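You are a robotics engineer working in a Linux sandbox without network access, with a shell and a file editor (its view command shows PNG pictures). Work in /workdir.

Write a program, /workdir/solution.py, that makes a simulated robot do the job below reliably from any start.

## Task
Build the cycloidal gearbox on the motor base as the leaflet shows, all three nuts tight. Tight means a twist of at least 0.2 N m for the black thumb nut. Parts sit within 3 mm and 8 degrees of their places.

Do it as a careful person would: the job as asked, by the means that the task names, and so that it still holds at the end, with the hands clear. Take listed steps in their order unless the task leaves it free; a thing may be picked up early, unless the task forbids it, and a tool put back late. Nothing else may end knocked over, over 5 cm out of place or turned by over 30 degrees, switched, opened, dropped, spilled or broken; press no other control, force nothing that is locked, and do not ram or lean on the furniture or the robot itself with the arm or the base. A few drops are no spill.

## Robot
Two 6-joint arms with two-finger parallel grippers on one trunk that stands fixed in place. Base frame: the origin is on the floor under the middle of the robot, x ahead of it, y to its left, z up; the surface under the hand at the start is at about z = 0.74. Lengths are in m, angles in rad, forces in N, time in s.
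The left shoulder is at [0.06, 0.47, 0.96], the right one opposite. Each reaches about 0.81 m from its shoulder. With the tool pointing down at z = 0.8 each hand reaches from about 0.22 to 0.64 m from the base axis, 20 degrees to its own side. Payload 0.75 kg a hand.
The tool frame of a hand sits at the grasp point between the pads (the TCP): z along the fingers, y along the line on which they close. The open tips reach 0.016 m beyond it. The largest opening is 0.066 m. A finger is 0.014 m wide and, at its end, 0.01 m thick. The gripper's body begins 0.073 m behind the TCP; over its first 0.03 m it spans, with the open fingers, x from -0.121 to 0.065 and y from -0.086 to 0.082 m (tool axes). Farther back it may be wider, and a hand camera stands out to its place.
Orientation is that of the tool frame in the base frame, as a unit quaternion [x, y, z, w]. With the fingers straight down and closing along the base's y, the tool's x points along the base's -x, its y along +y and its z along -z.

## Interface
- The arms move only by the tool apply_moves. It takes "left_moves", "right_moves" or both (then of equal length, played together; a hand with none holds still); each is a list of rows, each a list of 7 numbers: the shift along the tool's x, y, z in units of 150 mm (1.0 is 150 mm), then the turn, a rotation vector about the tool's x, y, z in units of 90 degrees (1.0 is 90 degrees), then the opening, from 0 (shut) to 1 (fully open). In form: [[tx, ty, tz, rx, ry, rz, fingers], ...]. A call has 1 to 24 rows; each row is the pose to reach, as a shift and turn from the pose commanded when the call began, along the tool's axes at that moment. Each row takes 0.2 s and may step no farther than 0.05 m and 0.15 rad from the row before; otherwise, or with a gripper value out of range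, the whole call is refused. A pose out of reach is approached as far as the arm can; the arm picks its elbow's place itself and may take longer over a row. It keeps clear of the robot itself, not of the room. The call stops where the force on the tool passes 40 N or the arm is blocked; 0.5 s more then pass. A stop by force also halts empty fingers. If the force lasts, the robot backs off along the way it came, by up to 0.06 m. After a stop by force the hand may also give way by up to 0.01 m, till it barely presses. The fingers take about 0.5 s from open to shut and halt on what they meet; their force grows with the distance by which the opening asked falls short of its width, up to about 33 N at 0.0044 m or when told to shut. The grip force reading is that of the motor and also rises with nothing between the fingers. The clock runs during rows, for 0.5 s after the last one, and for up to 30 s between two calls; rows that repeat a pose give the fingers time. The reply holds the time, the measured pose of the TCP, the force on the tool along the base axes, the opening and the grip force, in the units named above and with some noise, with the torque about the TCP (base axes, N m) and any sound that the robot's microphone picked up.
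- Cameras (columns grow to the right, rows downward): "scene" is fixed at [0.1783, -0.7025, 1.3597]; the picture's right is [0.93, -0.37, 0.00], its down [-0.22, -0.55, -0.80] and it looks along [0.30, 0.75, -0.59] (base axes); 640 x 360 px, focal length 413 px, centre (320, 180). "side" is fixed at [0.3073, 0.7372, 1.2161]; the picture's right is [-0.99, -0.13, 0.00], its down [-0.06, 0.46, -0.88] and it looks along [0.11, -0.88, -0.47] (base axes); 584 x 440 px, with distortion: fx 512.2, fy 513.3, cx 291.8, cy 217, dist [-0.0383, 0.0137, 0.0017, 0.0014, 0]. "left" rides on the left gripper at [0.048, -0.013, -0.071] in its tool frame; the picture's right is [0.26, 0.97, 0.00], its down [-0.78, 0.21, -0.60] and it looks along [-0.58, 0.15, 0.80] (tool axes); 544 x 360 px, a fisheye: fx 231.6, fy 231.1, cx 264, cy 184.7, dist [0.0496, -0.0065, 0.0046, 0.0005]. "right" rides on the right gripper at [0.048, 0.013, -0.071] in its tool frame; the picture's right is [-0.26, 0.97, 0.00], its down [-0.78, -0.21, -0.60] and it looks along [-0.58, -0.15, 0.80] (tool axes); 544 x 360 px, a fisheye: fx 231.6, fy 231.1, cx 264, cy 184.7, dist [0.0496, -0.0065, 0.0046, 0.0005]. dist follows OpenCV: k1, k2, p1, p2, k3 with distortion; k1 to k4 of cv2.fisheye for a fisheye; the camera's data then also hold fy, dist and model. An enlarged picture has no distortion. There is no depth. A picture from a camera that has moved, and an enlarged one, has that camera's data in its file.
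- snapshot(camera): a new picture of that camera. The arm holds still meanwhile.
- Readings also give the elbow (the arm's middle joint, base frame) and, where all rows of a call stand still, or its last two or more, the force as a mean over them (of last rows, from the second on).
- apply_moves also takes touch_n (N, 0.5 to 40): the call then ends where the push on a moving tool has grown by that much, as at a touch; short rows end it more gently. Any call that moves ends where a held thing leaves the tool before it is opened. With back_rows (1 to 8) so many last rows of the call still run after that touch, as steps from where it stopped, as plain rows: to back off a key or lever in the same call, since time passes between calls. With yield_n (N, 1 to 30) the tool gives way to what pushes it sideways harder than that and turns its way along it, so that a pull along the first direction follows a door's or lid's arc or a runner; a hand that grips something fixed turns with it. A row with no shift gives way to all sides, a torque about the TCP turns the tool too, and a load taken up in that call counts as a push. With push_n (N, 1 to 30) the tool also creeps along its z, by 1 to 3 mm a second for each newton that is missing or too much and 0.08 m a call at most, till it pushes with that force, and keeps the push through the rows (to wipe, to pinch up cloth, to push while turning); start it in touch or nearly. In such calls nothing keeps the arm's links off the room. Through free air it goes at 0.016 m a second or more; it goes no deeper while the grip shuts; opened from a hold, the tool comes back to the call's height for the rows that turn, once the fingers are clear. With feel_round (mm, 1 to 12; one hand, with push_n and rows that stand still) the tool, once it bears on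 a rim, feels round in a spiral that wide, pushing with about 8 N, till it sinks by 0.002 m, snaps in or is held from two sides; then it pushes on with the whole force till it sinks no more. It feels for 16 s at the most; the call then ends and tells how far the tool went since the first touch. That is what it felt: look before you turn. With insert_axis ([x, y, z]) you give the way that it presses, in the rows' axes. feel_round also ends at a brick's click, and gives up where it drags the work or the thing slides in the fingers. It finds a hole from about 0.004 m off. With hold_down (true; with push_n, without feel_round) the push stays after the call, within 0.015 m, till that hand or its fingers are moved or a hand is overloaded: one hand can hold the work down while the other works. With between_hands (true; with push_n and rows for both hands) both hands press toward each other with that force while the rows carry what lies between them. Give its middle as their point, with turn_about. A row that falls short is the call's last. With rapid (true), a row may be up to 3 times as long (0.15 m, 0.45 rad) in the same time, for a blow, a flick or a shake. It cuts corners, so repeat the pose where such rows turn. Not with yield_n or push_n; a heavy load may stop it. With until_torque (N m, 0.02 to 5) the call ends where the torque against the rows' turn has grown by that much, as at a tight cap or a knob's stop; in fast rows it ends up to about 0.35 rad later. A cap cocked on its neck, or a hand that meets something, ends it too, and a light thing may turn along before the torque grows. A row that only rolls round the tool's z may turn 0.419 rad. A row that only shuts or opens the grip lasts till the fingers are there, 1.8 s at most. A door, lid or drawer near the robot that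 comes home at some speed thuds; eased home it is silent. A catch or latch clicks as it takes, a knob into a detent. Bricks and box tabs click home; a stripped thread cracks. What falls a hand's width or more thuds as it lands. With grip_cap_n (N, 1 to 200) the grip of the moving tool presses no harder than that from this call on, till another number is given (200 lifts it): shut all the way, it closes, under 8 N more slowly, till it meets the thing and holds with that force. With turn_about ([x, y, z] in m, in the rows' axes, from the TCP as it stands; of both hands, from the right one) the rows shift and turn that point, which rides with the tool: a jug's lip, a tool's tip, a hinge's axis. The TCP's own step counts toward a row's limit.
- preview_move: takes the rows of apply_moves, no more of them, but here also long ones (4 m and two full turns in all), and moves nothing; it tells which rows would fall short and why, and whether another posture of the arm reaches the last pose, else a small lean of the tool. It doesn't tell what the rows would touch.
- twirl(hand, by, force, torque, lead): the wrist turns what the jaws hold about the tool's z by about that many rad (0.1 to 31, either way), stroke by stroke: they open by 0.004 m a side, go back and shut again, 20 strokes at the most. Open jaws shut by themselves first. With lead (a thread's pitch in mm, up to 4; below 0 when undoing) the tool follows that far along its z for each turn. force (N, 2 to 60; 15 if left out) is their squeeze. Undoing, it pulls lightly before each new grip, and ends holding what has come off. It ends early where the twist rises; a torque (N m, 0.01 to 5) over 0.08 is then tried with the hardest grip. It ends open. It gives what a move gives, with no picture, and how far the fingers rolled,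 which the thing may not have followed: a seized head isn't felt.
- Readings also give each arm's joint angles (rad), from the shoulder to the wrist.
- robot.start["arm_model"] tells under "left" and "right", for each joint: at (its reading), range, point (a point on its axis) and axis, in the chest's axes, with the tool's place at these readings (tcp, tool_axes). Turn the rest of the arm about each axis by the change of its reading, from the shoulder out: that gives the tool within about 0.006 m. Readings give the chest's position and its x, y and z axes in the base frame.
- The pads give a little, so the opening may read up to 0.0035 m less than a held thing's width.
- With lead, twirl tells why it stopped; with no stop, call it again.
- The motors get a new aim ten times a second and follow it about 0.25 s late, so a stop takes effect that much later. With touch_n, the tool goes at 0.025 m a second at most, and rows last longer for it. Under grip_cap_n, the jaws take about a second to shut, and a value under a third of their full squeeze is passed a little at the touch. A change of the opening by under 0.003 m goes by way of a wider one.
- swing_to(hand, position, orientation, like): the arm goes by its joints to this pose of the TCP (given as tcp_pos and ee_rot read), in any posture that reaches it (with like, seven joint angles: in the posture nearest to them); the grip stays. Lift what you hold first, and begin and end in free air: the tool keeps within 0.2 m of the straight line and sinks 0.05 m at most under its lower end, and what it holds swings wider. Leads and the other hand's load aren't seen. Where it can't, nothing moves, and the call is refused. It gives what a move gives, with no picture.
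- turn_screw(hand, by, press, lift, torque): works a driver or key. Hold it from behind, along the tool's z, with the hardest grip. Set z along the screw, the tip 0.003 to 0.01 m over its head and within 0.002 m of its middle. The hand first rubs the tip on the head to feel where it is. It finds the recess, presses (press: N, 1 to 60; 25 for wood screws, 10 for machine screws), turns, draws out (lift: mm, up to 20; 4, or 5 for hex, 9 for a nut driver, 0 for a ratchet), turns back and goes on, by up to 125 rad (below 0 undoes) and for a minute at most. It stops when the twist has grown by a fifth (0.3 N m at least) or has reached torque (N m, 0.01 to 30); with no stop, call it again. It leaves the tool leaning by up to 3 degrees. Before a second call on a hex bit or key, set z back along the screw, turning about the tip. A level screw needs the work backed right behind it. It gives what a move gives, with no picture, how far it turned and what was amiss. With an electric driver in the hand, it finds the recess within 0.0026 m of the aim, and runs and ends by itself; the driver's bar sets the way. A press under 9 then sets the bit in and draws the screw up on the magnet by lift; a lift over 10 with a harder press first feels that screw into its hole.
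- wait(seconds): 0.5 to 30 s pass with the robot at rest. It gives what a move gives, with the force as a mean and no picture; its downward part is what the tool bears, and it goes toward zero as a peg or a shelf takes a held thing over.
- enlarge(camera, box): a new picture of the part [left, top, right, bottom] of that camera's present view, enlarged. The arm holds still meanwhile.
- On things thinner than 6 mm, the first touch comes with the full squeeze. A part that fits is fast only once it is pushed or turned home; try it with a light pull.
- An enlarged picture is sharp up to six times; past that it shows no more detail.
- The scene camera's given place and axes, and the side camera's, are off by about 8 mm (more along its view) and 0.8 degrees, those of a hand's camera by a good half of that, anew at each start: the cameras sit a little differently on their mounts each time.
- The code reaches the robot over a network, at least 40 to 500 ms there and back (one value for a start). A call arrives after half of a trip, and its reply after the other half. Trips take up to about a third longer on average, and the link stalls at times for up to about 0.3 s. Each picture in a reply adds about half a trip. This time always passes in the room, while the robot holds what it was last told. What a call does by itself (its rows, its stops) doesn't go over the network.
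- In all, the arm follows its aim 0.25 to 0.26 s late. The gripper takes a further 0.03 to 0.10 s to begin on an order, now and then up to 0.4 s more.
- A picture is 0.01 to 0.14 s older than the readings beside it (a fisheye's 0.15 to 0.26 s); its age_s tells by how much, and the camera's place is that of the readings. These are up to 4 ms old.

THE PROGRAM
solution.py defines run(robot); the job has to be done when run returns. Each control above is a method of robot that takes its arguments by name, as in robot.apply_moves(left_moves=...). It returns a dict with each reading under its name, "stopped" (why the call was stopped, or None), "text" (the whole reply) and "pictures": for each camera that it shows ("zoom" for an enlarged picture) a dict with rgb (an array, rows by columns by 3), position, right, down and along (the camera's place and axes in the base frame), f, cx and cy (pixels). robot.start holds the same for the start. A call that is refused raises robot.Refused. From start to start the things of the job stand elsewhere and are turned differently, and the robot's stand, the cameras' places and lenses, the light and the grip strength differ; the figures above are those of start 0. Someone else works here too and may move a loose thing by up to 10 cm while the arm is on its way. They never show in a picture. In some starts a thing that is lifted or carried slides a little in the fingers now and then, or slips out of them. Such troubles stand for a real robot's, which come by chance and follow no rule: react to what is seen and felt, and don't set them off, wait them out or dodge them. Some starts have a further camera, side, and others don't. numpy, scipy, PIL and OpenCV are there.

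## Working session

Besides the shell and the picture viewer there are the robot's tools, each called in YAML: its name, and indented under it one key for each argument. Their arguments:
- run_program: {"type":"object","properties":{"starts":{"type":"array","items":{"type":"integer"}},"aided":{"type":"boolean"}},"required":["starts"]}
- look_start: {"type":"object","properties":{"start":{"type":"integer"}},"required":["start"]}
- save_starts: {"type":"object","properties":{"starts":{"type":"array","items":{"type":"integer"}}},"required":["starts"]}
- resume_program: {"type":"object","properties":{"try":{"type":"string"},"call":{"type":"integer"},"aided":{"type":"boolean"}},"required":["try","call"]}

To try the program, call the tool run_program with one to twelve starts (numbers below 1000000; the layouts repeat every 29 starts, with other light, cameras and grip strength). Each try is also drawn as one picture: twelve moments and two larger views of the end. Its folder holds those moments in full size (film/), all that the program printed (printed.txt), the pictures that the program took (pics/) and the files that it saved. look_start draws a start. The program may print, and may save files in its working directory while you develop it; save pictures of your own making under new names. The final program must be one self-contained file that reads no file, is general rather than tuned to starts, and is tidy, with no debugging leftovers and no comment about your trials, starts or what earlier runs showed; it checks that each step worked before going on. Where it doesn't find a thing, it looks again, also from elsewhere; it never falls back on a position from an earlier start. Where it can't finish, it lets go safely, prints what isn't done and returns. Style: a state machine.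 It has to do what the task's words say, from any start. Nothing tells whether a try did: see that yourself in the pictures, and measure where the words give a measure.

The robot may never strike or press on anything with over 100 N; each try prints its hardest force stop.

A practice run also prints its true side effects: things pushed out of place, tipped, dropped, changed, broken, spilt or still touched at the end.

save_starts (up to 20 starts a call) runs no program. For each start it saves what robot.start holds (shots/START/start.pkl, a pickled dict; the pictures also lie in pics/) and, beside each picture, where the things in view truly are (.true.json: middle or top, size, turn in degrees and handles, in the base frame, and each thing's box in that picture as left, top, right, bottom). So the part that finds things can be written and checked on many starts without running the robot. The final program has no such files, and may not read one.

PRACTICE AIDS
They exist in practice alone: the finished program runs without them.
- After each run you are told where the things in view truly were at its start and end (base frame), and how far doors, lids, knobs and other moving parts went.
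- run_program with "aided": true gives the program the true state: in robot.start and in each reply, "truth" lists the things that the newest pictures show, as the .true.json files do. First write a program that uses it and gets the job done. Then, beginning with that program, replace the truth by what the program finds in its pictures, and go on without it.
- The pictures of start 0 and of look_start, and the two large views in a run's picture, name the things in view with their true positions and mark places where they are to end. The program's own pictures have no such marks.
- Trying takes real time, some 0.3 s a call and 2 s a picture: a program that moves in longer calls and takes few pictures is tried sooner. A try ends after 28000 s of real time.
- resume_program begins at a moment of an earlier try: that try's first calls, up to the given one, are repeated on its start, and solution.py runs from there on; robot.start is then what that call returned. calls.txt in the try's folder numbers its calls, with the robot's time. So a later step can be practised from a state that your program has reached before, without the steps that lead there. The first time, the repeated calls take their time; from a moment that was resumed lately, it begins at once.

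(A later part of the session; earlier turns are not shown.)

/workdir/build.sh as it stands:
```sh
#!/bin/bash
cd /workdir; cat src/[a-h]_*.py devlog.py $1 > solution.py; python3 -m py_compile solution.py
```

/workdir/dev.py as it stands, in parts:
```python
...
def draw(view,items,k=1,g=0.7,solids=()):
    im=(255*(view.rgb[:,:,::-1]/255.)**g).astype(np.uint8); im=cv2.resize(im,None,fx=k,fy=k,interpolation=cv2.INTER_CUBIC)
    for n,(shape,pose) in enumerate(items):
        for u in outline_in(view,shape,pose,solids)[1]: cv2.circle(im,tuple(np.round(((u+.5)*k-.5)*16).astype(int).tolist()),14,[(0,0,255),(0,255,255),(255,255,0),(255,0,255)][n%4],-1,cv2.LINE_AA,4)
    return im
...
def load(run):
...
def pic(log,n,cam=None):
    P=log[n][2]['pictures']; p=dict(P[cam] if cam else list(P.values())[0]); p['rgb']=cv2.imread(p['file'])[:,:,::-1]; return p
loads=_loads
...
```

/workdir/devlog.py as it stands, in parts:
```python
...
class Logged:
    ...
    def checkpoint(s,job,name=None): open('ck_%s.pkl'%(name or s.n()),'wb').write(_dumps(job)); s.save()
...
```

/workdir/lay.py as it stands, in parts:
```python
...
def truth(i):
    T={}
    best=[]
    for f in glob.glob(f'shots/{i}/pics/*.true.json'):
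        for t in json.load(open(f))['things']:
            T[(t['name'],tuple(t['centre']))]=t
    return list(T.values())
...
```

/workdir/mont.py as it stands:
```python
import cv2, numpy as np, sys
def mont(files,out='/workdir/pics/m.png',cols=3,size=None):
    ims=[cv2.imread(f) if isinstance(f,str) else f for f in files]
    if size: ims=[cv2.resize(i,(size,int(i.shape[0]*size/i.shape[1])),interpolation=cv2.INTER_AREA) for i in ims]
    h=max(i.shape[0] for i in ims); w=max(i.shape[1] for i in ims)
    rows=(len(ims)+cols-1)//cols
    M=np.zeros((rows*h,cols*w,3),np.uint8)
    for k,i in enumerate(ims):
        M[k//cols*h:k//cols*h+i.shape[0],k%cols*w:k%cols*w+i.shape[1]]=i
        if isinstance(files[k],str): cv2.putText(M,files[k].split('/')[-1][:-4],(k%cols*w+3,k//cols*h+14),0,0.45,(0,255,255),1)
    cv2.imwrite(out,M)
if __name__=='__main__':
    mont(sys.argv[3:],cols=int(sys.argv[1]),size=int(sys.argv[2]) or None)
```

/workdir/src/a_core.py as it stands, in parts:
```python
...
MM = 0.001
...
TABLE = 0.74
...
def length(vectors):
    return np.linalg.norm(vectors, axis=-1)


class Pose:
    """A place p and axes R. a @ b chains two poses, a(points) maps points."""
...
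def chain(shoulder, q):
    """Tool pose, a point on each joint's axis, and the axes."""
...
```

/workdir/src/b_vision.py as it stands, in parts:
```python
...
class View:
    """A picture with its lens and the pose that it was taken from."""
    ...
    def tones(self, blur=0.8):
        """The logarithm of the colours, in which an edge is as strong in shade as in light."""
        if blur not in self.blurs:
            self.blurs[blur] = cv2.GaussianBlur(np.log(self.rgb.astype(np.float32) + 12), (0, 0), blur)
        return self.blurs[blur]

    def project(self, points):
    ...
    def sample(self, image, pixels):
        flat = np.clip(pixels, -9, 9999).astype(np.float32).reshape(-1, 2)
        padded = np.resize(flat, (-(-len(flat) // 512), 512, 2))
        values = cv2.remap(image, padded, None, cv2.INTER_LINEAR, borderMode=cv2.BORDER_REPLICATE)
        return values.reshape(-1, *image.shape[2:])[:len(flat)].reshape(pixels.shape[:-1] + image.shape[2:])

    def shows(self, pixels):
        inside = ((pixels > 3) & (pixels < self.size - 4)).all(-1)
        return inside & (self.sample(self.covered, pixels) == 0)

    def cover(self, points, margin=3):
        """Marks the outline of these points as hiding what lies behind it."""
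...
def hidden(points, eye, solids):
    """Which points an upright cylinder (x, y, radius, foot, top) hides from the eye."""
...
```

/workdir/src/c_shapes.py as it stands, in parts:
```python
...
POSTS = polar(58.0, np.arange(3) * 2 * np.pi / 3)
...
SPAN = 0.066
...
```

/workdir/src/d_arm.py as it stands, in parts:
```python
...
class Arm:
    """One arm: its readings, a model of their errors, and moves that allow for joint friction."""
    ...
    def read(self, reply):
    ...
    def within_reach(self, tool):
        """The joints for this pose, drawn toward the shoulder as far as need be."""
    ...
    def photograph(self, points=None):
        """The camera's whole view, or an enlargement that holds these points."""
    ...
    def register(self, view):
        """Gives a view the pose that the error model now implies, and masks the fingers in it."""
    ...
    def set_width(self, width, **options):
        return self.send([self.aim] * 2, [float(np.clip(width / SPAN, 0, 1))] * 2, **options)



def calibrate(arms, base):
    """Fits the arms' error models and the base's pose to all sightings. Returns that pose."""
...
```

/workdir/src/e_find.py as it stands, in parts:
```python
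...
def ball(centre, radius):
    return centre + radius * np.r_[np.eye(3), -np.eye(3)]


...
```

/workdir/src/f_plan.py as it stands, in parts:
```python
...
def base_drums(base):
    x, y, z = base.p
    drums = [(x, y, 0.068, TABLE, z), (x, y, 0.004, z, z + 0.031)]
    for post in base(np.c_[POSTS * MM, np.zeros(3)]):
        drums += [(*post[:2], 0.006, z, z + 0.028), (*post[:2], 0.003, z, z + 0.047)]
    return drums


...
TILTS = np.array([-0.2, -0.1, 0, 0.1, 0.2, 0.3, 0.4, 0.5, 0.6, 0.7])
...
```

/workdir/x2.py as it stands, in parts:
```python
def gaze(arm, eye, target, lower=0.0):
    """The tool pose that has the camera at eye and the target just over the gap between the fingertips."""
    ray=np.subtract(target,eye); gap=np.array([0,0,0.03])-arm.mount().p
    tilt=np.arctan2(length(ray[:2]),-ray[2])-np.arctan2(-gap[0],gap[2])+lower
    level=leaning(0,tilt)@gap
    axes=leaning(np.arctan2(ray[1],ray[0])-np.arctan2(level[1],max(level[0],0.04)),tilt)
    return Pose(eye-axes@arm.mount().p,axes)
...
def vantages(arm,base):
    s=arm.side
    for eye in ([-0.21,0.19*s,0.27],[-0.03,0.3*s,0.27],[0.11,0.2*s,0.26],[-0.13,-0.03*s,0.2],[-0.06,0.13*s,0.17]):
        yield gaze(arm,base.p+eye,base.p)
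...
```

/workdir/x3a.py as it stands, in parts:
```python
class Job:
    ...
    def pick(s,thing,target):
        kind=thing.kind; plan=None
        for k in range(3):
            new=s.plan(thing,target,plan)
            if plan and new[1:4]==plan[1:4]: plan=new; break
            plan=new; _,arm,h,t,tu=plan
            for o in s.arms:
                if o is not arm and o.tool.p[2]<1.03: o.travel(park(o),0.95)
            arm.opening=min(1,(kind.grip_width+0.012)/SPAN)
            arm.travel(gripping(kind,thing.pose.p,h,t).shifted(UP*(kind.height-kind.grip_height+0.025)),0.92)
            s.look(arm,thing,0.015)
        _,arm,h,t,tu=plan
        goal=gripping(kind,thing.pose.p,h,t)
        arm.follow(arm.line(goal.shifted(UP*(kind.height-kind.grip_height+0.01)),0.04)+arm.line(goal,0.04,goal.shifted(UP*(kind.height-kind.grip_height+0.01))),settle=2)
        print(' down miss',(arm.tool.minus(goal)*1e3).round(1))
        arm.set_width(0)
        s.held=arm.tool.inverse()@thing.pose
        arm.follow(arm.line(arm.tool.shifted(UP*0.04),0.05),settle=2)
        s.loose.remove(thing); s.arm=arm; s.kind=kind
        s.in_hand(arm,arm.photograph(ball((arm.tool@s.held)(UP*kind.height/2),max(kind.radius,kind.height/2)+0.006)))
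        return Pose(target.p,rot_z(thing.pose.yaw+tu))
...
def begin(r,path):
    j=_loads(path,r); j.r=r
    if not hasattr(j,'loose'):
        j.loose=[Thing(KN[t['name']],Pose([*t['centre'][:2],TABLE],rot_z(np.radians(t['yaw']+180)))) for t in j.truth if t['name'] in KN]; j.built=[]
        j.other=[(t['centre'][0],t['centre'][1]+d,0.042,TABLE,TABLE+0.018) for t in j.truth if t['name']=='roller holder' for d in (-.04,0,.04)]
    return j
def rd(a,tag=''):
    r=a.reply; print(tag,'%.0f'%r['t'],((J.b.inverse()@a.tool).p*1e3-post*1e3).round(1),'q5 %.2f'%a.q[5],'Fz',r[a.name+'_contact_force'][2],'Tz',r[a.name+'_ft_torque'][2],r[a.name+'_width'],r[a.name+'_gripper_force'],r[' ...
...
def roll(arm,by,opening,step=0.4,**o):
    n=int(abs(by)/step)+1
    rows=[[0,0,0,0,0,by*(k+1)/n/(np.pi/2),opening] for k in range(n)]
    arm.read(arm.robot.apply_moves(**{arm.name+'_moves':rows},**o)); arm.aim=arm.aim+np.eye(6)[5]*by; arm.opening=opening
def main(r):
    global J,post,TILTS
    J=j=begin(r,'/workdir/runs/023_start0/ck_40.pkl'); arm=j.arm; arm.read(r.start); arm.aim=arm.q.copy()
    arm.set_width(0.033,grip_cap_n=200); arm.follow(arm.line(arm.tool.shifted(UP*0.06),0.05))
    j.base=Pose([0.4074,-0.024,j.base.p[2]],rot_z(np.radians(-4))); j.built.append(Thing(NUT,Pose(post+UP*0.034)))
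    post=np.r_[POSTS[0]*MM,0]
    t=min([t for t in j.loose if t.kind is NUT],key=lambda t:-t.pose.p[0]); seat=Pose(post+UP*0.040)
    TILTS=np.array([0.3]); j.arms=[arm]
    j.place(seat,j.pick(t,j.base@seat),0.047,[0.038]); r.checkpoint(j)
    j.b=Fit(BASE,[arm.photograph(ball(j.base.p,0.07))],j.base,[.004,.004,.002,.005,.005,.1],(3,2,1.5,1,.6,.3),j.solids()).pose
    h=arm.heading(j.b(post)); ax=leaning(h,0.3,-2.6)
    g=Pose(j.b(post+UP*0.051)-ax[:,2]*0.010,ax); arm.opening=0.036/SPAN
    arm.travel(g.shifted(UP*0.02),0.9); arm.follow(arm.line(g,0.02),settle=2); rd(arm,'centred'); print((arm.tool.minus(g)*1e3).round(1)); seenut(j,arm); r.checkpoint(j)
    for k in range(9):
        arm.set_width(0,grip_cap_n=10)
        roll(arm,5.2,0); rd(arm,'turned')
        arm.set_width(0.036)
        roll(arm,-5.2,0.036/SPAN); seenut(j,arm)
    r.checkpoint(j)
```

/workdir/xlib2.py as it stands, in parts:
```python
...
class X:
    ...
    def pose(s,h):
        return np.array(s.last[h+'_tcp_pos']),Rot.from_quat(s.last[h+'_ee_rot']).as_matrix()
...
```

resume_program:
  try: "runs/023_start0"
  call: 391

```text
start 0: the program ran to its end; ended at 900 s after 69 calls; force stops 0; side effects: none; picture: runs/028_start0/film.png
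truly, at the start (base frame, m): brass cam middle [0.54, 0.023, 0.751], turned -177.0 degrees; steel roller middle [0.558, 0.071, 0.758], turned 154.0 degrees; steel roller middle [0.594, -0.047, 0.758], turned -143.0 degrees; steel roller middle [0.372, 0.137, 0.758], turned 85.0 degrees; steel roller middle [0.263, 0.263, 0.758], turned 33.0 degrees; steel roller middle [0.471, 0.227, 0.758], turned -117.0 degrees; steel roller middle [0.456, 0.162, 0.758], turned 78.0 degrees; steel roller middle [0.307, -0.178, 0.758], turned 161.0 degrees; green lobed disc middle [0.571, 0.144, 0.751], turned 97.0 degrees; purple output flange middle [0.585, 0.218, 0.768], turned 169.0 degrees; clear cover middle [0.553, -0.266, 0.75], turned -169.0 degrees; black thumb nut middle [0.274, -0.278, 0.748], turned -58.0 degrees; black thumb nut middle [0.232, -0.179, 0.748], turned 15.0 degrees; black thumb nut middle [0.407, -0.147, 0.748], turned 166.0 degrees; roller holder middle [0.29, 0.17, 0.749], turned -90.0 degrees; motor base middle [0.405, -0.02, 0.795], turned -90.0 degrees
truly, at the end (base frame, m): steel roller middle [0.432, -0.046, 0.812], turned 132.0 degrees; steel roller middle [0.44, -0.018, 0.812], turned -175.0 degrees; steel roller middle [0.424, 0.005, 0.812], turned 101.0 degrees; steel roller middle [0.395, 0.007, 0.812], turned 80.0 degrees; steel roller middle [0.376, -0.014, 0.812], turned -171.0 degrees; steel roller middle [0.381, -0.043, 0.812], turned 35.0 degrees; steel roller middle [0.406, -0.057, 0.812], turned -150.0 degrees; green lobed disc middle [0.407, -0.025, 0.815], turned 87.0 degrees; purple output flange middle [0.408, -0.024, 0.834], turned 87.0 degrees; clear cover middle [0.402, -0.035, 0.842], turned 147.0 degrees; black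 thumb nut middle [0.376, -0.072, 0.846], turned 78.0 degrees; black thumb nut middle [0.232, -0.179, 0.748], turned 15.0 degrees; black thumb nut middle [0.407, -0.147, 0.748], turned 166.0 degrees; motor base middle [0.408, -0.024, 0.795], turned -93.0 degrees; leaflet middle [0.748, 0.025, 0.873], turned -94.0 degrees; roller holder middle [0.29, 0.17, 0.749], turned -90.0 degrees
plan nut right [0.5  0.87 0.3  0.  ]
 look 0.80 184 [-2.8  0.7  0.3 -1.5  3.7  0. ]
plan nut right [0.28 0.87 0.3  0.  ]
 down miss [  4.9   5.   12.   18.8 -18.1  16.1]
 in hand 0.14 169 [ 1.6 -0.9  1.3 11.8 -2.  -4.3] w 0.0001
 true miss [  0.2   3.8  11.3   6.8 -11.2  12.6]
  z 38.0 [  2.2   3.7  13.3  20.  -17.   15.2] [2.8, 4.4, 3.9] None
  BLOCKED
 seated [ -0.1   4.3   9.8 -11.  -31.3  15.5]
 after 0.09 [ 2.2  3.5 10.9 13.1  9.  15.6] [-2.9  1.  -0.8 -1.4  6.2  3.3]
centred 800 [-0.4  2.2 73.2] q5 -2.67 Fz 2.5 Tz 0.0 0.0361 0.1 
[  1.7   4.5  12.7  16.2 -15.4  20.1]
  nut 0.32 [-0.2 -0.9 36.8]
turned 807 [-0.7  0.2 67.9] q5 2.52 Fz 1.2 Tz 0.01 0.0003 0.1 
  nut 0.34 [-0.4 -2.1 33.3]
turned 818 [-1.  -0.8 66.7] q5 2.52 Fz -1.8 Tz 0.04 0.0003 25.6 
  nut 0.35 [-0.7 -1.7 33.6]
turned 829 [-0.7 -1.3 65.6] q5 2.52 Fz 1.3 Tz 0.02 0.0001 26.0 
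  nut 0.33 [-0.7 -1.8 31.4]
turned 840 [-0.6 -1.5 64.1] q5 2.53 Fz 1.3 Tz -0.03 0.0002 0.1 
  nut 0.37 [-0.7 -1.8 29.3]
turned 851 [-0.9 -1.9 63.8] q5 2.52 Fz -0.6 Tz 0.03 0.0 26.2 
  nut 0.32 [-0.4 -1.5 31.7]
turned 862 [-0.9 -0.5 64.7] q5 2.52 Fz 1.8 Tz -0.02 0.0004 0.0 
  nut 0.35 [-0.9 -1.1 33.2]
turned 873 [-0.9 -1.2 63.6] q5 2.52 Fz 0.0 Tz 0.0 0.0 25.9 
  nut 0.35 [-0.8 -1.6 29.9]
turned 884 [-0.6 -1.8 63.3] q5 2.53 Fz 1.3 Tz -0.02 0.0 25.8 
  nut 0.33 [-0.4 -1.5 30.8]
turned 895 [-0.8 -2.2 63.9] q5 2.52 Fz 0.3 Tz 0.02 0.0 25.9 
  nut 0.36 [-0.8 -1.5 28.2]
calls 69 real 139 s
```

```bash
cd /workdir && sed -i 's/arm.follow(arm.line(arm.tool.shifted(UP\*0.06),0.05))$/arm.follow(arm.line(arm.tool.shifted(UP*0.06),0.05)); arm.swing(arm.within_reach(arm.tool.shifted(UP*0.03)))/; s/        arm.set_width(0)$/        arm.set_width(0); assert arm.width>0.005/' x3a.py && ./build.sh x3a.py
```

```text
(no output)
```

resume_program:
  try: "runs/023_start0"
  call: 391

```text
start 0: the program ran to its end; ended at 886 s after 70 calls; force stops 0; side effects: gear nut2 is still touched; picture: runs/029_start0/film.png
truly, at the start (base frame, m): brass cam middle [0.54, 0.023, 0.751], turned -177.0 degrees; steel roller middle [0.558, 0.071, 0.758], turned 154.0 degrees; steel roller middle [0.594, -0.047, 0.758], turned -143.0 degrees; steel roller middle [0.372, 0.137, 0.758], turned 85.0 degrees; steel roller middle [0.263, 0.263, 0.758], turned 33.0 degrees; steel roller middle [0.471, 0.227, 0.758], turned -117.0 degrees; steel roller middle [0.456, 0.162, 0.758], turned 78.0 degrees; steel roller middle [0.307, -0.178, 0.758], turned 161.0 degrees; green lobed disc middle [0.571, 0.144, 0.751], turned 97.0 degrees; purple output flange middle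 [0.585, 0.218, 0.768], turned 169.0 degrees; clear cover middle [0.553, -0.266, 0.75], turned -169.0 degrees; black thumb nut middle [0.274, -0.278, 0.748], turned -58.0 degrees; black thumb nut middle [0.232, -0.179, 0.748], turned 15.0 degrees; black thumb nut middle [0.407, -0.147, 0.748], turned 166.0 degrees; roller holder middle [0.29, 0.17, 0.749], turned -90.0 degrees; motor base middle [0.405, -0.02, 0.795], turned -90.0 degrees
truly, at the end (base frame, m): steel roller middle [0.443, -0.059, 0.813], turned 103.0 degrees; steel roller middle [0.462, -0.038, 0.813], turned 159.0 degrees; steel roller middle [0.457, -0.009, 0.812], turned 75.0 degrees; steel roller middle [0.432, 0.004, 0.813], turned 52.0 degrees; steel roller middle [0.405, -0.007, 0.813], turned 163.0 degrees; steel roller middle [0.398, -0.035, 0.813], turned 5.0 degrees; steel roller middle [0.415, -0.058, 0.813], turned -174.0 degrees; green lobed disc middle [0.429, -0.03, 0.815], turned 62.0 degrees; purple output flange middle [0.431, -0.029, 0.834], turned 58.0 degrees; clear cover middle [0.42, -0.036, 0.842], turned 122.0 degrees; black thumb nut middle [0.381, -0.059, 0.847], turned 52.0 degrees; black thumb nut middle [0.232, -0.179, 0.748], turned 15.0 degrees; black thumb nut middle [0.481, -0.056, 0.846], turned 130.0 degrees; motor base middle [0.43, -0.029, 0.796], turned -118.0 degrees; roller holder middle [0.29, 0.17, 0.749], turned -90.0 degrees; leaflet middle [0.748, 0.025, 0.873], turned -94.0 degrees
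plan nut right [0.5  0.87 0.3  0.  ]
 look 0.81 186 [-2.8  0.6  0.4 -3.8  6.6  0. ]
plan nut right [0.28 0.87 0.3  0.  ]
 down miss [ 0.8  0.8  1.   3.8 -3.7 -2.2]
 in hand 0.86 141 [-0.4  0.2 -0.2 -2.   1.1  0.6] w 0.0248
 true miss [ 0.9 -1.8 -1.7 -0.6  7.3  2.9]
  z 38.0 [ 0.5  0.1  1.3  0.6 -0.4  3.4] [1.6, 1.1, 7.8] None
 seated [ 0.4  0.4 -0.6  5.  -4.2  3.5]
 after 0.85 [ 0.3  0.3 -0.5 -3.1  7.5  3.5] [-2.7  0.7 -0.1  0.1 -5.8  1.4]
centred 799 [-0.5 -1.  61.3] q5 -2.64 Fz 5.4 Tz 0.01 0.0358 0.1 
[ 1.4  1.3  0.7  0.3 -4.2 -0.5]
  nut 0.85 [-0.8 -0.3 39.5]
turned 804 [-1.1 -2.1 56.8] q5 2.54 Fz 0.5 Tz 0.08 0.0262 9.0 
  nut 0.84 [-0.6 -1.6 38.7]
turned 814 [-0.9 -2.9 57. ] q5 2.54 Fz 0.4 Tz -0.01 0.0261 8.5 
  nut 0.83 [ 0.2 -2.1 37.6]
turned 824 [-0.8 -3.5 56.4] q5 2.54 Fz 3.5 Tz -0.02 0.026 8.2 
  nut 0.85 [-0.1 -2.2 37. ]
turned 834 [-1.  -3.6 56.4] q5 2.54 Fz 0.7 Tz 0.04 0.0261 7.9 
  nut 0.78 [ 0.4 -1.2 32.4]
turned 844 [-0.7 -4.  56.3] q5 2.54 Fz 1.2 Tz 0.05 0.0261 8.8 
  nut 0.84 [ 0.6 -1.2 35.6]
turned 854 [-0.7 -3.6 56. ] q5 2.54 Fz 0.3 Tz 0.03 0.0259 8.9 
  nut 0.85 [ 0.4 -1.3 34.3]
turned 864 [-0.8 -3.7 56.7] q5 2.54 Fz 1.2 Tz 0.04 0.0263 8.6 
  nut 0.84 [ 0.6 -1.9 33.7]
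turned 873 [-0.8 -3.1 56.3] q5 2.54 Fz 2.4 Tz 0.02 0.0268 6.9 
  nut 0.85 [ 2.3 -0.5 33.6]
turned 882 [13.8 -6.8 64.7] q5 0.30 Fz 1.1 Tz -0.03 0.011 0.0 stopped in row 10 (right hand): the held thing left the tool; the commanded pose is now the measured one
  nut 0.29 [ 0.1 -1.8 34.8]
calls 70 real 418 s
```

```bash
cd /workdir && ls runs/029_start0; python3 - <<'E'
s=open('x3a.py').read()
s=s[:s.index('def main(r):')]+'''def main(r):
    global J,post,TILTS
    import glob
    J=j=begin(r,sorted(glob.glob('/workdir/runs/029_start0/ck_2*.pkl'))[-1]); arm=j.arm; arm.read(r.start)
    post=np.r_[POSTS[0]*MM,0]
    def tr():
        arm.photograph(ball(j.b.p,0.07)); T=r.last_truth
        return [(t['centre'],t['yaw']) for t in T if t['name']=='motor base' or t['name']=='black thumb nut' and t['centre'][0]>0.43]
    op=0.036/SPAN
    for k in range(10):
        arm.set_width(0)
        roll(arm,5.2,0,until_torque=0.2); rd(arm,'turned'); stop=arm.reply['stopped']
        arm.set_width(0.036)
        if stop: break
        roll(arm,-5.2,op)
    print(tr())
    roll(arm,-0.4-arm.q[5],op); arm.set_width(0); rd(arm,'shut')
    for k in range(6):
        roll(arm,0.12,0,step=0.04); print('%.2f'%arm.q[5],arm.reply['right_ft_torque'],round(float(np.dot(arm.reply['right_ft_torque'],chain(arm.shoulder,arm.q)[0].R[:,2])),2),arm.width)
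    arm.set_width(0.036); rd(arm,'open'); print(tr())
    r.checkpoint(j)
'''
open('x3a.py','w').write(s)
E
./build.sh x3a.py; sed -n 410,418p runs/029_start0/calls.txt
```

```text
calls.txt
ck_20.pkl
ck_25.pkl
ck_70.pkl
film
film.png
log.pkl
pics
printed.txt
solution.py
410 790.1 s apply_moves
411 790.2 s enlarge
412 790.4 s enlarge
413 795.4 s apply_moves
414 797.0 s apply_moves
415 799.1 s apply_moves
416 799.2 s enlarge
417 801.0 s apply_moves
418 804.5 s apply_moves
```

resume_program:
  try: "runs/029_start0"
  call: 416
  aided: true

```text
start 0: the program ran to its end; ended at 826 s after 18 calls; force stops 0; side effects: none; picture: runs/030_start0/film.png
truly, at the start (base frame, m): brass cam middle [0.54, 0.023, 0.751], turned -177.0 degrees; steel roller middle [0.558, 0.071, 0.758], turned 154.0 degrees; steel roller middle [0.594, -0.047, 0.758], turned -143.0 degrees; steel roller middle [0.372, 0.137, 0.758], turned 85.0 degrees; steel roller middle [0.263, 0.263, 0.758], turned 33.0 degrees; steel roller middle [0.471, 0.227, 0.758], turned -117.0 degrees; steel roller middle [0.456, 0.162, 0.758], turned 78.0 degrees; steel roller middle [0.307, -0.178, 0.758], turned 161.0 degrees; green lobed disc middle [0.571, 0.144, 0.751], turned 97.0 degrees; purple output flange middle [0.585, 0.218, 0.768], turned 169.0 degrees; clear cover middle [0.553, -0.266, 0.75], turned -169.0 degrees; black thumb nut middle [0.274, -0.278, 0.748], turned -58.0 degrees; black thumb nut middle [0.232, -0.179, 0.748], turned 15.0 degrees; black thumb nut middle [0.407, -0.147, 0.748], turned 166.0 degrees; roller holder middle [0.29, 0.17, 0.749], turned -90.0 degrees; motor base middle [0.405, -0.02, 0.795], turned -90.0 degrees
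truly, at the end (base frame, m): steel roller middle [0.433, -0.047, 0.812], turned 130.0 degrees; steel roller middle [0.441, -0.019, 0.812], turned -177.0 degrees; steel roller middle [0.425, 0.004, 0.812], turned 100.0 degrees; steel roller middle [0.396, 0.006, 0.812], turned 79.0 degrees; steel roller middle [0.377, -0.014, 0.812], turned -172.0 degrees; steel roller middle [0.381, -0.043, 0.812], turned 34.0 degrees; steel roller middle [0.406, -0.057, 0.812], turned -152.0 degrees; green lobed disc middle [0.408, -0.026, 0.815], turned 86.0 degrees; purple output flange middle [0.409, -0.025, 0.834], turned 86.0 degrees; clear cover middle [0.401, -0.035, 0.842], turned 146.0 degrees; black thumb nut middle [0.376, -0.072, 0.846], turned 77.0 degrees; black thumb nut middle [0.232, -0.179, 0.748], turned 15.0 degrees; black thumb nut middle [0.466, -0.028, 0.851], turned 129.0 degrees; motor base middle [0.408, -0.024, 0.795], turned -94.0 degrees; leaflet middle [0.748, 0.025, 0.873], turned -94.0 degrees; roller holder middle [0.29, 0.17, 0.749], turned -90.0 degrees
turned 805 [-1.4 -1.1 57.9] q5 2.54 Fz 0.6 Tz 0.0 0.0253 32.4 
turned 812 [ 0.  -2.7 56.4] q5 -2.09 Fz 3.0 Tz -0.1 0.0266 33.1 stopped in row 3 (right hand): the torque grew by the amount asked; the commanded pose is now the measured one
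[([0.466, -0.029, 0.851], 179.0), ([0.408, -0.025, 0.795], -95.0)]
shut 816 [-0.7 -2.8 57.4] q5 -0.40 Fz 1.6 Tz 0.06 0.0253 32.8 
-0.28 [-0.09, 0.14, 0.03] -0.02 0.0251
-0.17 [-0.16, 0.05, 0.08] -0.1 0.0246
-0.05 [0.07, -0.33, 0.09] -0.14 0.0243
0.06 [-0.56, -0.09, 0.02] -0.17 0.0247
0.18 [-0.49, -0.49, 0.11] -0.32 0.0247
0.31 [-0.59, -0.01, 0.06] -0.2 0.0251
open 826 [-1.  -2.6 57. ] q5 0.32 Fz -0.3 Tz 0.06 0.0361 0.1 
[([0.466, -0.028, 0.851], 129.0), ([0.408, -0.024, 0.795], -94.0)]
calls 18 real 98 s
```

```bash
cd /workdir && cat lay.py | head -20; cat > k1.py <<'E'
from dev import *
from lay import truth
def survey(run):
    log,notes=load(run); ck=sorted(glob.glob(run+'/ck_*.pkl'))[-1]; j=loads(ck); j.base=calibrate(j.arms,j.base); A={a.name:a for a in j.arms}; V=[]
    for n in notes:
        if n['tag']=='wide':
            v=View(pic(log,n['n']),Pose()); v.q,v.width,v.turn=n['q'],n['w'],np.zeros(3); V.append(A[n['h']].register(v))
    return j,V
if __name__=='__main__':
    ims=[]
    for s in (0,1,3):
        j,V=survey('runs/010_start%d'%s); b=j.base.p
        xs=b[0]+np.arange(-.24,.26,.001); ys=b[1]+np.arange(-.4,.4,.001)
        P=np.stack(np.meshgrid(xs,ys,TABLE+0.004,indexing='ij'),-1)[:,:,0]
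        sol=np.array(base_drums(j.base)[:1]); T=[];M=[]
        for v in V:
            u=v.project(P); m=v.shows(u)&~hidden(P.reshape(-1,3),v.pose.p,sol).reshape(P.shape[:2])&(length(P-v.pose.p)<0.5)
            t=v.sample(v.tones(),u); T.append(np.where(m[...,None],t,np.nan)); M.append(m)
        med=np.nan_to_num(np.nanmedian(np.array(T),0)); n=np.sum(M,0)
        im=np.clip(np.exp(med)-12,0,255).astype(np.uint8)[:,:,::-1].copy()
        ims+=[im,cv2.applyColorMap((n*25).clip(0,255).astype(np.uint8),cv2.COLORMAP_JET)]
    mont(ims,'/tmp/a.png',2)
    print(sorted({round(t['centre'][2],3) for i in range(20) for t in truth(i) if t['name']=='steel roller'}))
E
python3 k1.py 2>&1 | tail -3
```

```text
import pickle,json,glob,sys
import numpy as np, cv2
from PIL import Image
def truth(i):
    T={}
    best=[]
    for f in glob.glob(f'shots/{i}/pics/*.true.json'):
        for t in json.load(open(f))['things']:
            T[(t['name'],tuple(t['centre']))]=t
    return list(T.values())
if __name__=='__main__':
  for i in range(20):
    T=truth(i)
    print(i,len(T))
    for t in sorted(T,key=lambda t:t['name']):
        print('   ',t['name'],t['centre'],t['size'],t['yaw'],t['tilt'],t['foot_top_z'])
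/workdir/k1.py:19: RuntimeWarning: All-NaN slice encountered
  med=np.nan_to_num(np.nanmedian(np.array(T),0)); n=np.sum(M,0)
[0.758]
```

View /tmp/a.png

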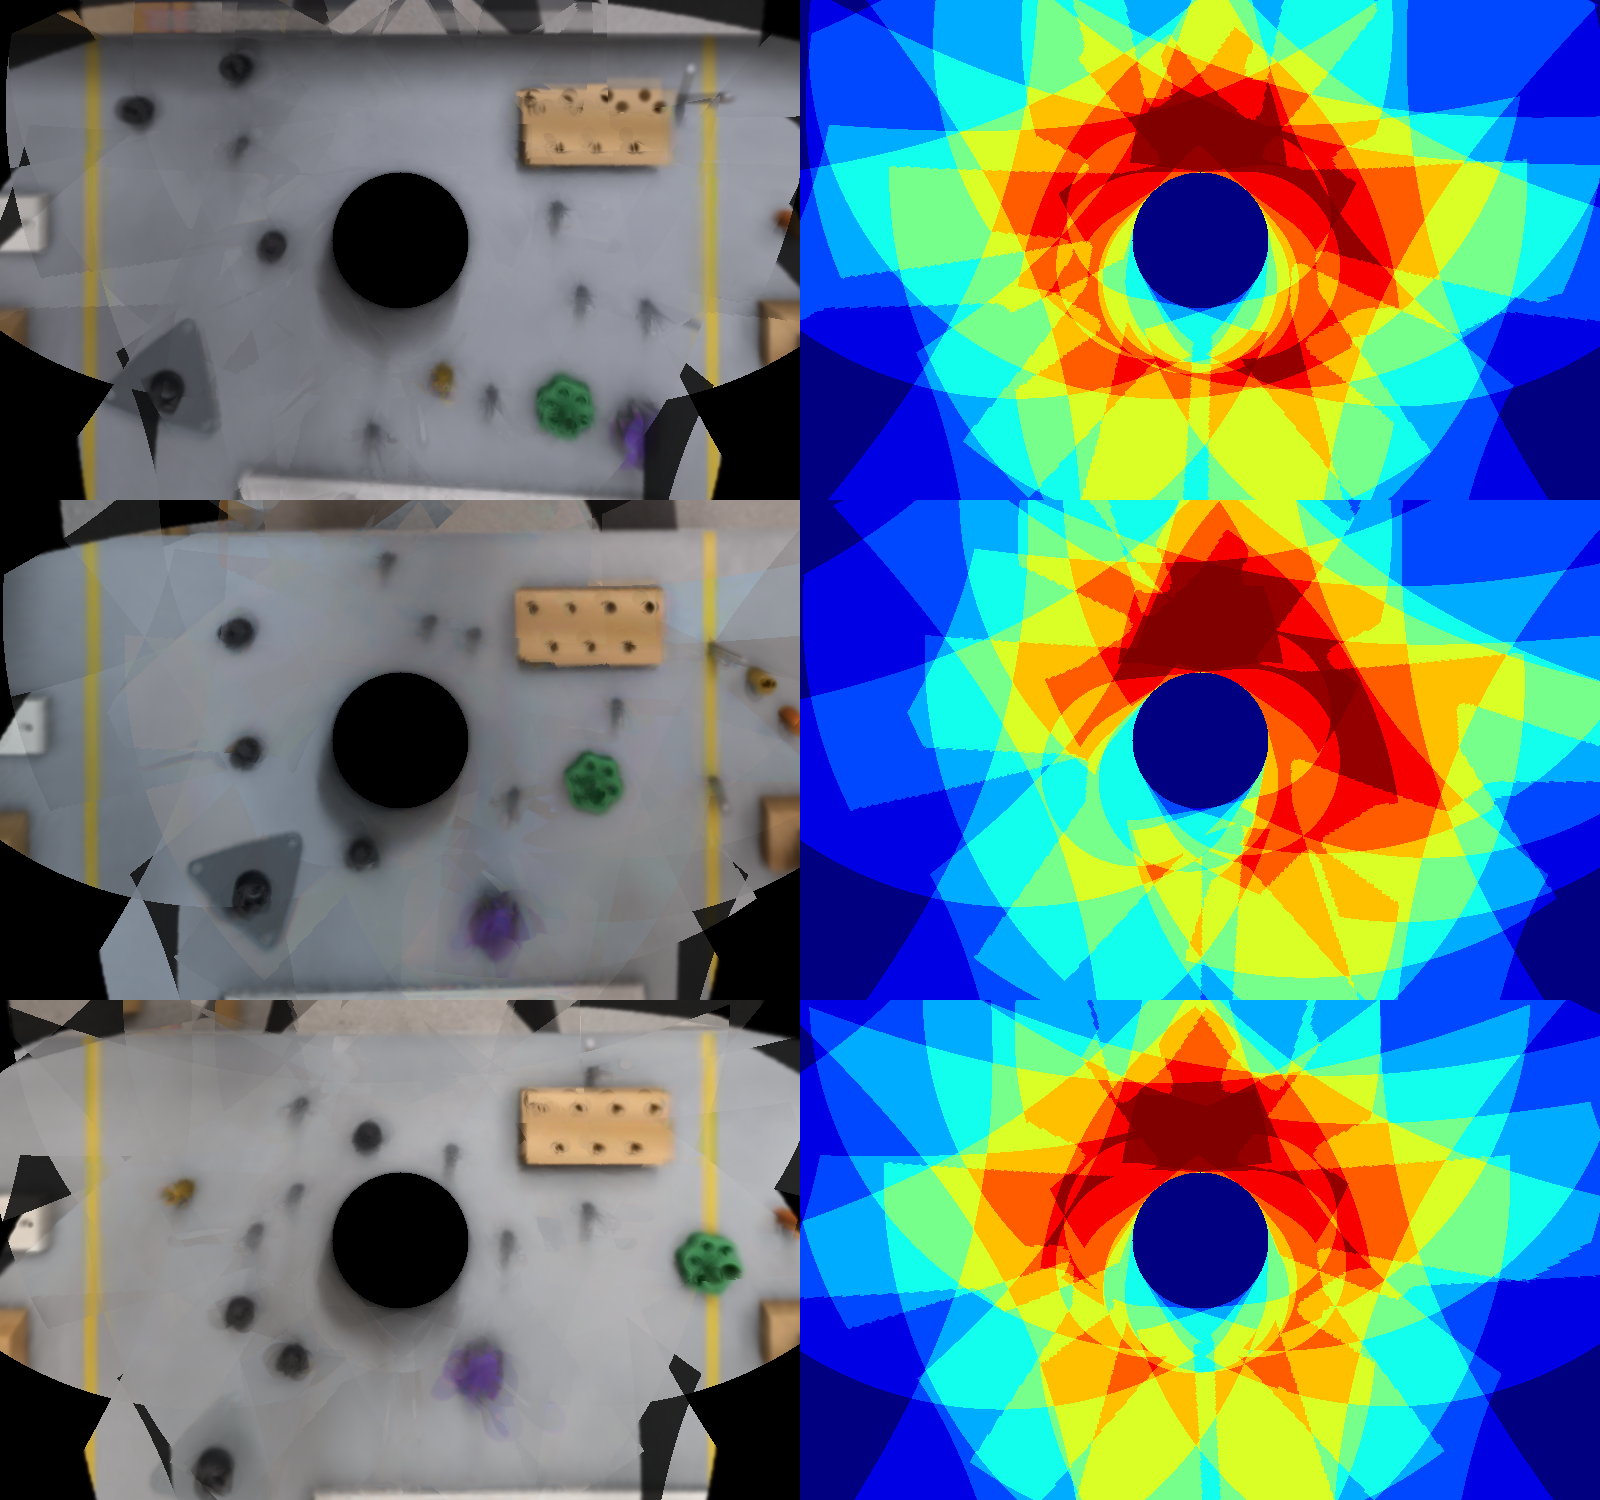

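```bash
cd /workdir && cat > k2.py <<'E'
from k1 import *
j,V=survey('runs/010_start1'); ims=[]
for v in (V[1],V[8]):
    im=draw(v,[],1.4,0.5); c,_=cv2.findContours(cv2.resize(v.covered,None,fx=1.4,fy=1.4),cv2.RETR_LIST,cv2.CHAIN_APPROX_NONE); cv2.drawContours(im,c,-1,(0,0,255),1); ims.append(im)
mont(ims,'/tmp/a.png',2)
E
python3 k2.py
```

```text
(no output)
```

View /tmp/a.png

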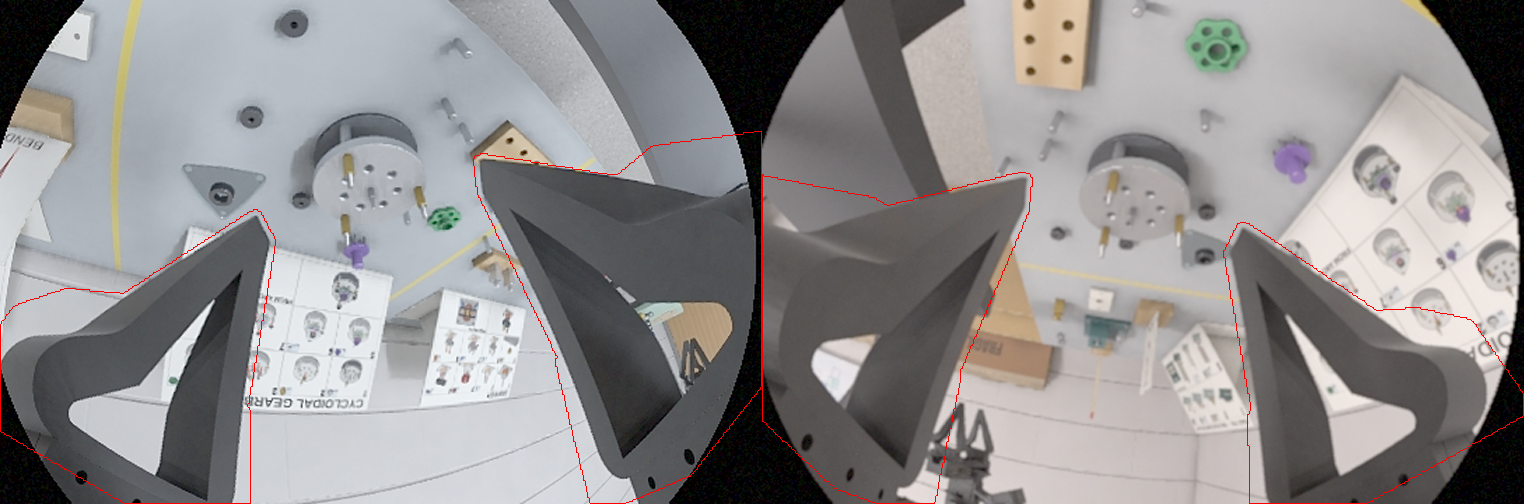

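```bash
cd /workdir && python3 - <<'E'
s=open('src/b_vision.py').read()
s=s.replace("""        inside = ((pixels > 3) & (pixels < self.size - 4)).all(-1)
""","""        inside = ((pixels > 3) & (pixels < self.size - 4)).all(-1)
        if self.fisheye:
            inside &= length(pixels - self.centre) < 1.13 * self.focal[0]
""")
open('src/b_vision.py','w').write(s)
E
cat > k3.py <<'E'
from dev import *
from lay import truth
exec(open('x2.py').read().split('class Job')[0])
class R: start=pickle.load(open('shots/0/start.pkl','rb'))
arms=[Arm(R,h) for h in('right','left')]
B=np.array([[t['centre'][:2] for t in truth(i) if t['name']=='motor base'][0] for i in range(20)]); print(B.min(0),B.max(0))
rel=np.concatenate([[np.array(t['centre'][:2])-B[i] for t in truth(i) if t['name'] in('steel roller','brass cam','green lobed disc','purple output flange','clear cover','black thumb nut')] for i in range(20)]); print(rel.min(0),rel.max(0),np.percentile(abs(rel[:,1]),[80,90,95]),length(rel).min())
bases=[np.r_[b,0.804] for b in([.405,-.02],[.5,-.16],[.5,.07],[.42,.07],[.42,-.16])]
G=np.stack(np.meshgrid(np.arange(-.2,.23,.03),np.arange(-.36,.37,.03),[-0.06],indexing='ij'),-1)[:,:,0]; keep=length(G[...,:2])>.085
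def cov(arm,tool,b):
    q=arm.within_reach(tool); v=View(arm.lens,Pose()); v.q,v.width,v.turn=q,.066,np.zeros(3); arm.register(v); P=G+b
    m=v.shows(v.project(P))&~hidden(P.reshape(-1,3),v.pose.p,np.array(base_drums(Pose(b))[:1])).reshape(P.shape[:2])
    return m*np.clip((0.55-length(P-v.pose.p))/.15,0,1)
old=[sum(cov(a,t,b) for a in arms for t in vantages(a,Pose(b))) for b in bases]
def total(X): return [sum(cov(a,gaze(a,b+x[:3]*[1,a.side,1],b+[x[3],x[4]*a.side,-.06],.25),b) for a in arms for x in X) for b in bases]
def score(X):
    try: T=total(X)
    except Trouble: return -9
    return -np.mean([np.exp(-t[keep]*1.0).mean()*.5+np.exp(-(t+o)[keep]*.7).mean() for t,o in zip(T,old)])
X=np.array([[-.2,.15,.28,-.12,.15],[-.05,.15,.28,.1,.15],[0,.3,.28,.03,.15],[-.1,.3,.28,0,.3]]); best=score(X); rng=np.random.default_rng(0); t0=time.time()
while time.time()-t0<150:
    Y=X.copy(); k=rng.integers(len(X)); Y[k]+=rng.normal(0,.03,5)*[1,1,0,1,1]; Y[:,0]=Y[:,0].clip(-.25,.1); Y[:,1]=Y[:,1].clip(-.05,.33); Y=Y.round(2); s=score(Y)
    if s>best: X,best=Y,s
print(X,best); T=total(X)
for t,o in list(zip(T,old))[:2]: print('\n'.join(''.join('%d'%min(9,c) for c in a)+'  '+''.join('%d'%min(9,c) for c in b) for a,b in zip(t.round(),(t+o).round()))+'\n')
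E
python3 k3.py
```

```text
Traceback (most recent call last):
  File "/workdir/k3.py", line 6, in <module>
    B=np.array([[t['centre'][:2] for t in truth(i) if t['name']=='motor base'][0] for i in range(20)]); print(B.min(0),B.max(0))
                ~~~~~~~~~~~~~~~~~~~~~~~~~~~~~~~~~~~~~~~~~~~~~~~~~~~~~~~~~~~~~~^^^
IndexError: list index out of range
```

```bash
cd /workdir && python3 - <<'E'
s=open('k3.py').read()
s=s.replace("B=np.array([[t['centre'][:2] for t in truth(i) if t['name']=='motor base'][0] for i in range(20)])","I=[i for i in range(20) if any(t['name']=='motor base' for t in truth(i))]; B=np.array([[t['centre'][:2] for t in truth(i) if t['name']=='motor base'][0] for i in I])").replace("-B[i] for t","-B[I.index(i)] for t").replace("'black thumb nut')] for i in range(20)])","'black thumb nut')] for i in I])")
open('k3.py','w').write(s)
E
python3 k3.py
```

```text
[ 0.405 -0.12 ] [0.505 0.08 ]
[-0.19  -0.312] [0.232 0.381] [0.2448 0.2821 0.3094] 0.093
[[-0.11  0.1   0.28 -0.1   0.1 ]
 [ 0.03  0.13  0.28  0.04  0.14]
 [ 0.08  0.33  0.28  0.09  0.26]
 [-0.04  0.33  0.28 -0.05  0.28]] -0.043713169556740775
3334333333333333333334333  3344556766788876676554433
3344343333333333333434433  3456567778788878777656543
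3444445333333333335444443  4466678789999999878766644
4444455433333333345544444  4556689889999999889866554
4444455443333333445544444  4557899999999999999987554
4444444444300034444444444  4678899999900099999988764
4444443344000004433444444  5777899999000009999987775
4444444444000004444444444  6677899999000009999987766
3344344443300033344434433  4577699997600067899977754
3433344434421244444433333  4655689978853588899865554
3333344554543455554433333  4444577999996999997754444
3333344445555555444433333  3344578999999999998754433
3333344445544455344433333  3335577999999999997755333
3333334433444443344333333  3344567888999998887654433
2333333433344433343333332  2334466777799977777644332

3333333322233333333234444  3444456655688988776556666
3344343322333333333434444  3456566678699999966656665
3444444222333333334444444  4456667788999999977666655
4444444322222222444444444  4555679888999999998766655
4444444332222224555544444  4556789999999999999988555
4444444333200035554444444  4666789999800099999998765
4444443344000004444444433  5566789999000009999997654
4444444444000003444444433  5566689898000009999998655
3344344443300023344344433  4456578887600067999998654
3433344433321233343344443  3544567877632599999998654
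3333344443332344443334443  4444577888775699998876553
3333344444333344433334333  3333577899988899998766543
3333344423333333222223333  3334466778777799877766443
3333333322332222211223333  3344566666677676666656433
2333333322122221111222222  2334455555566455555445322
```

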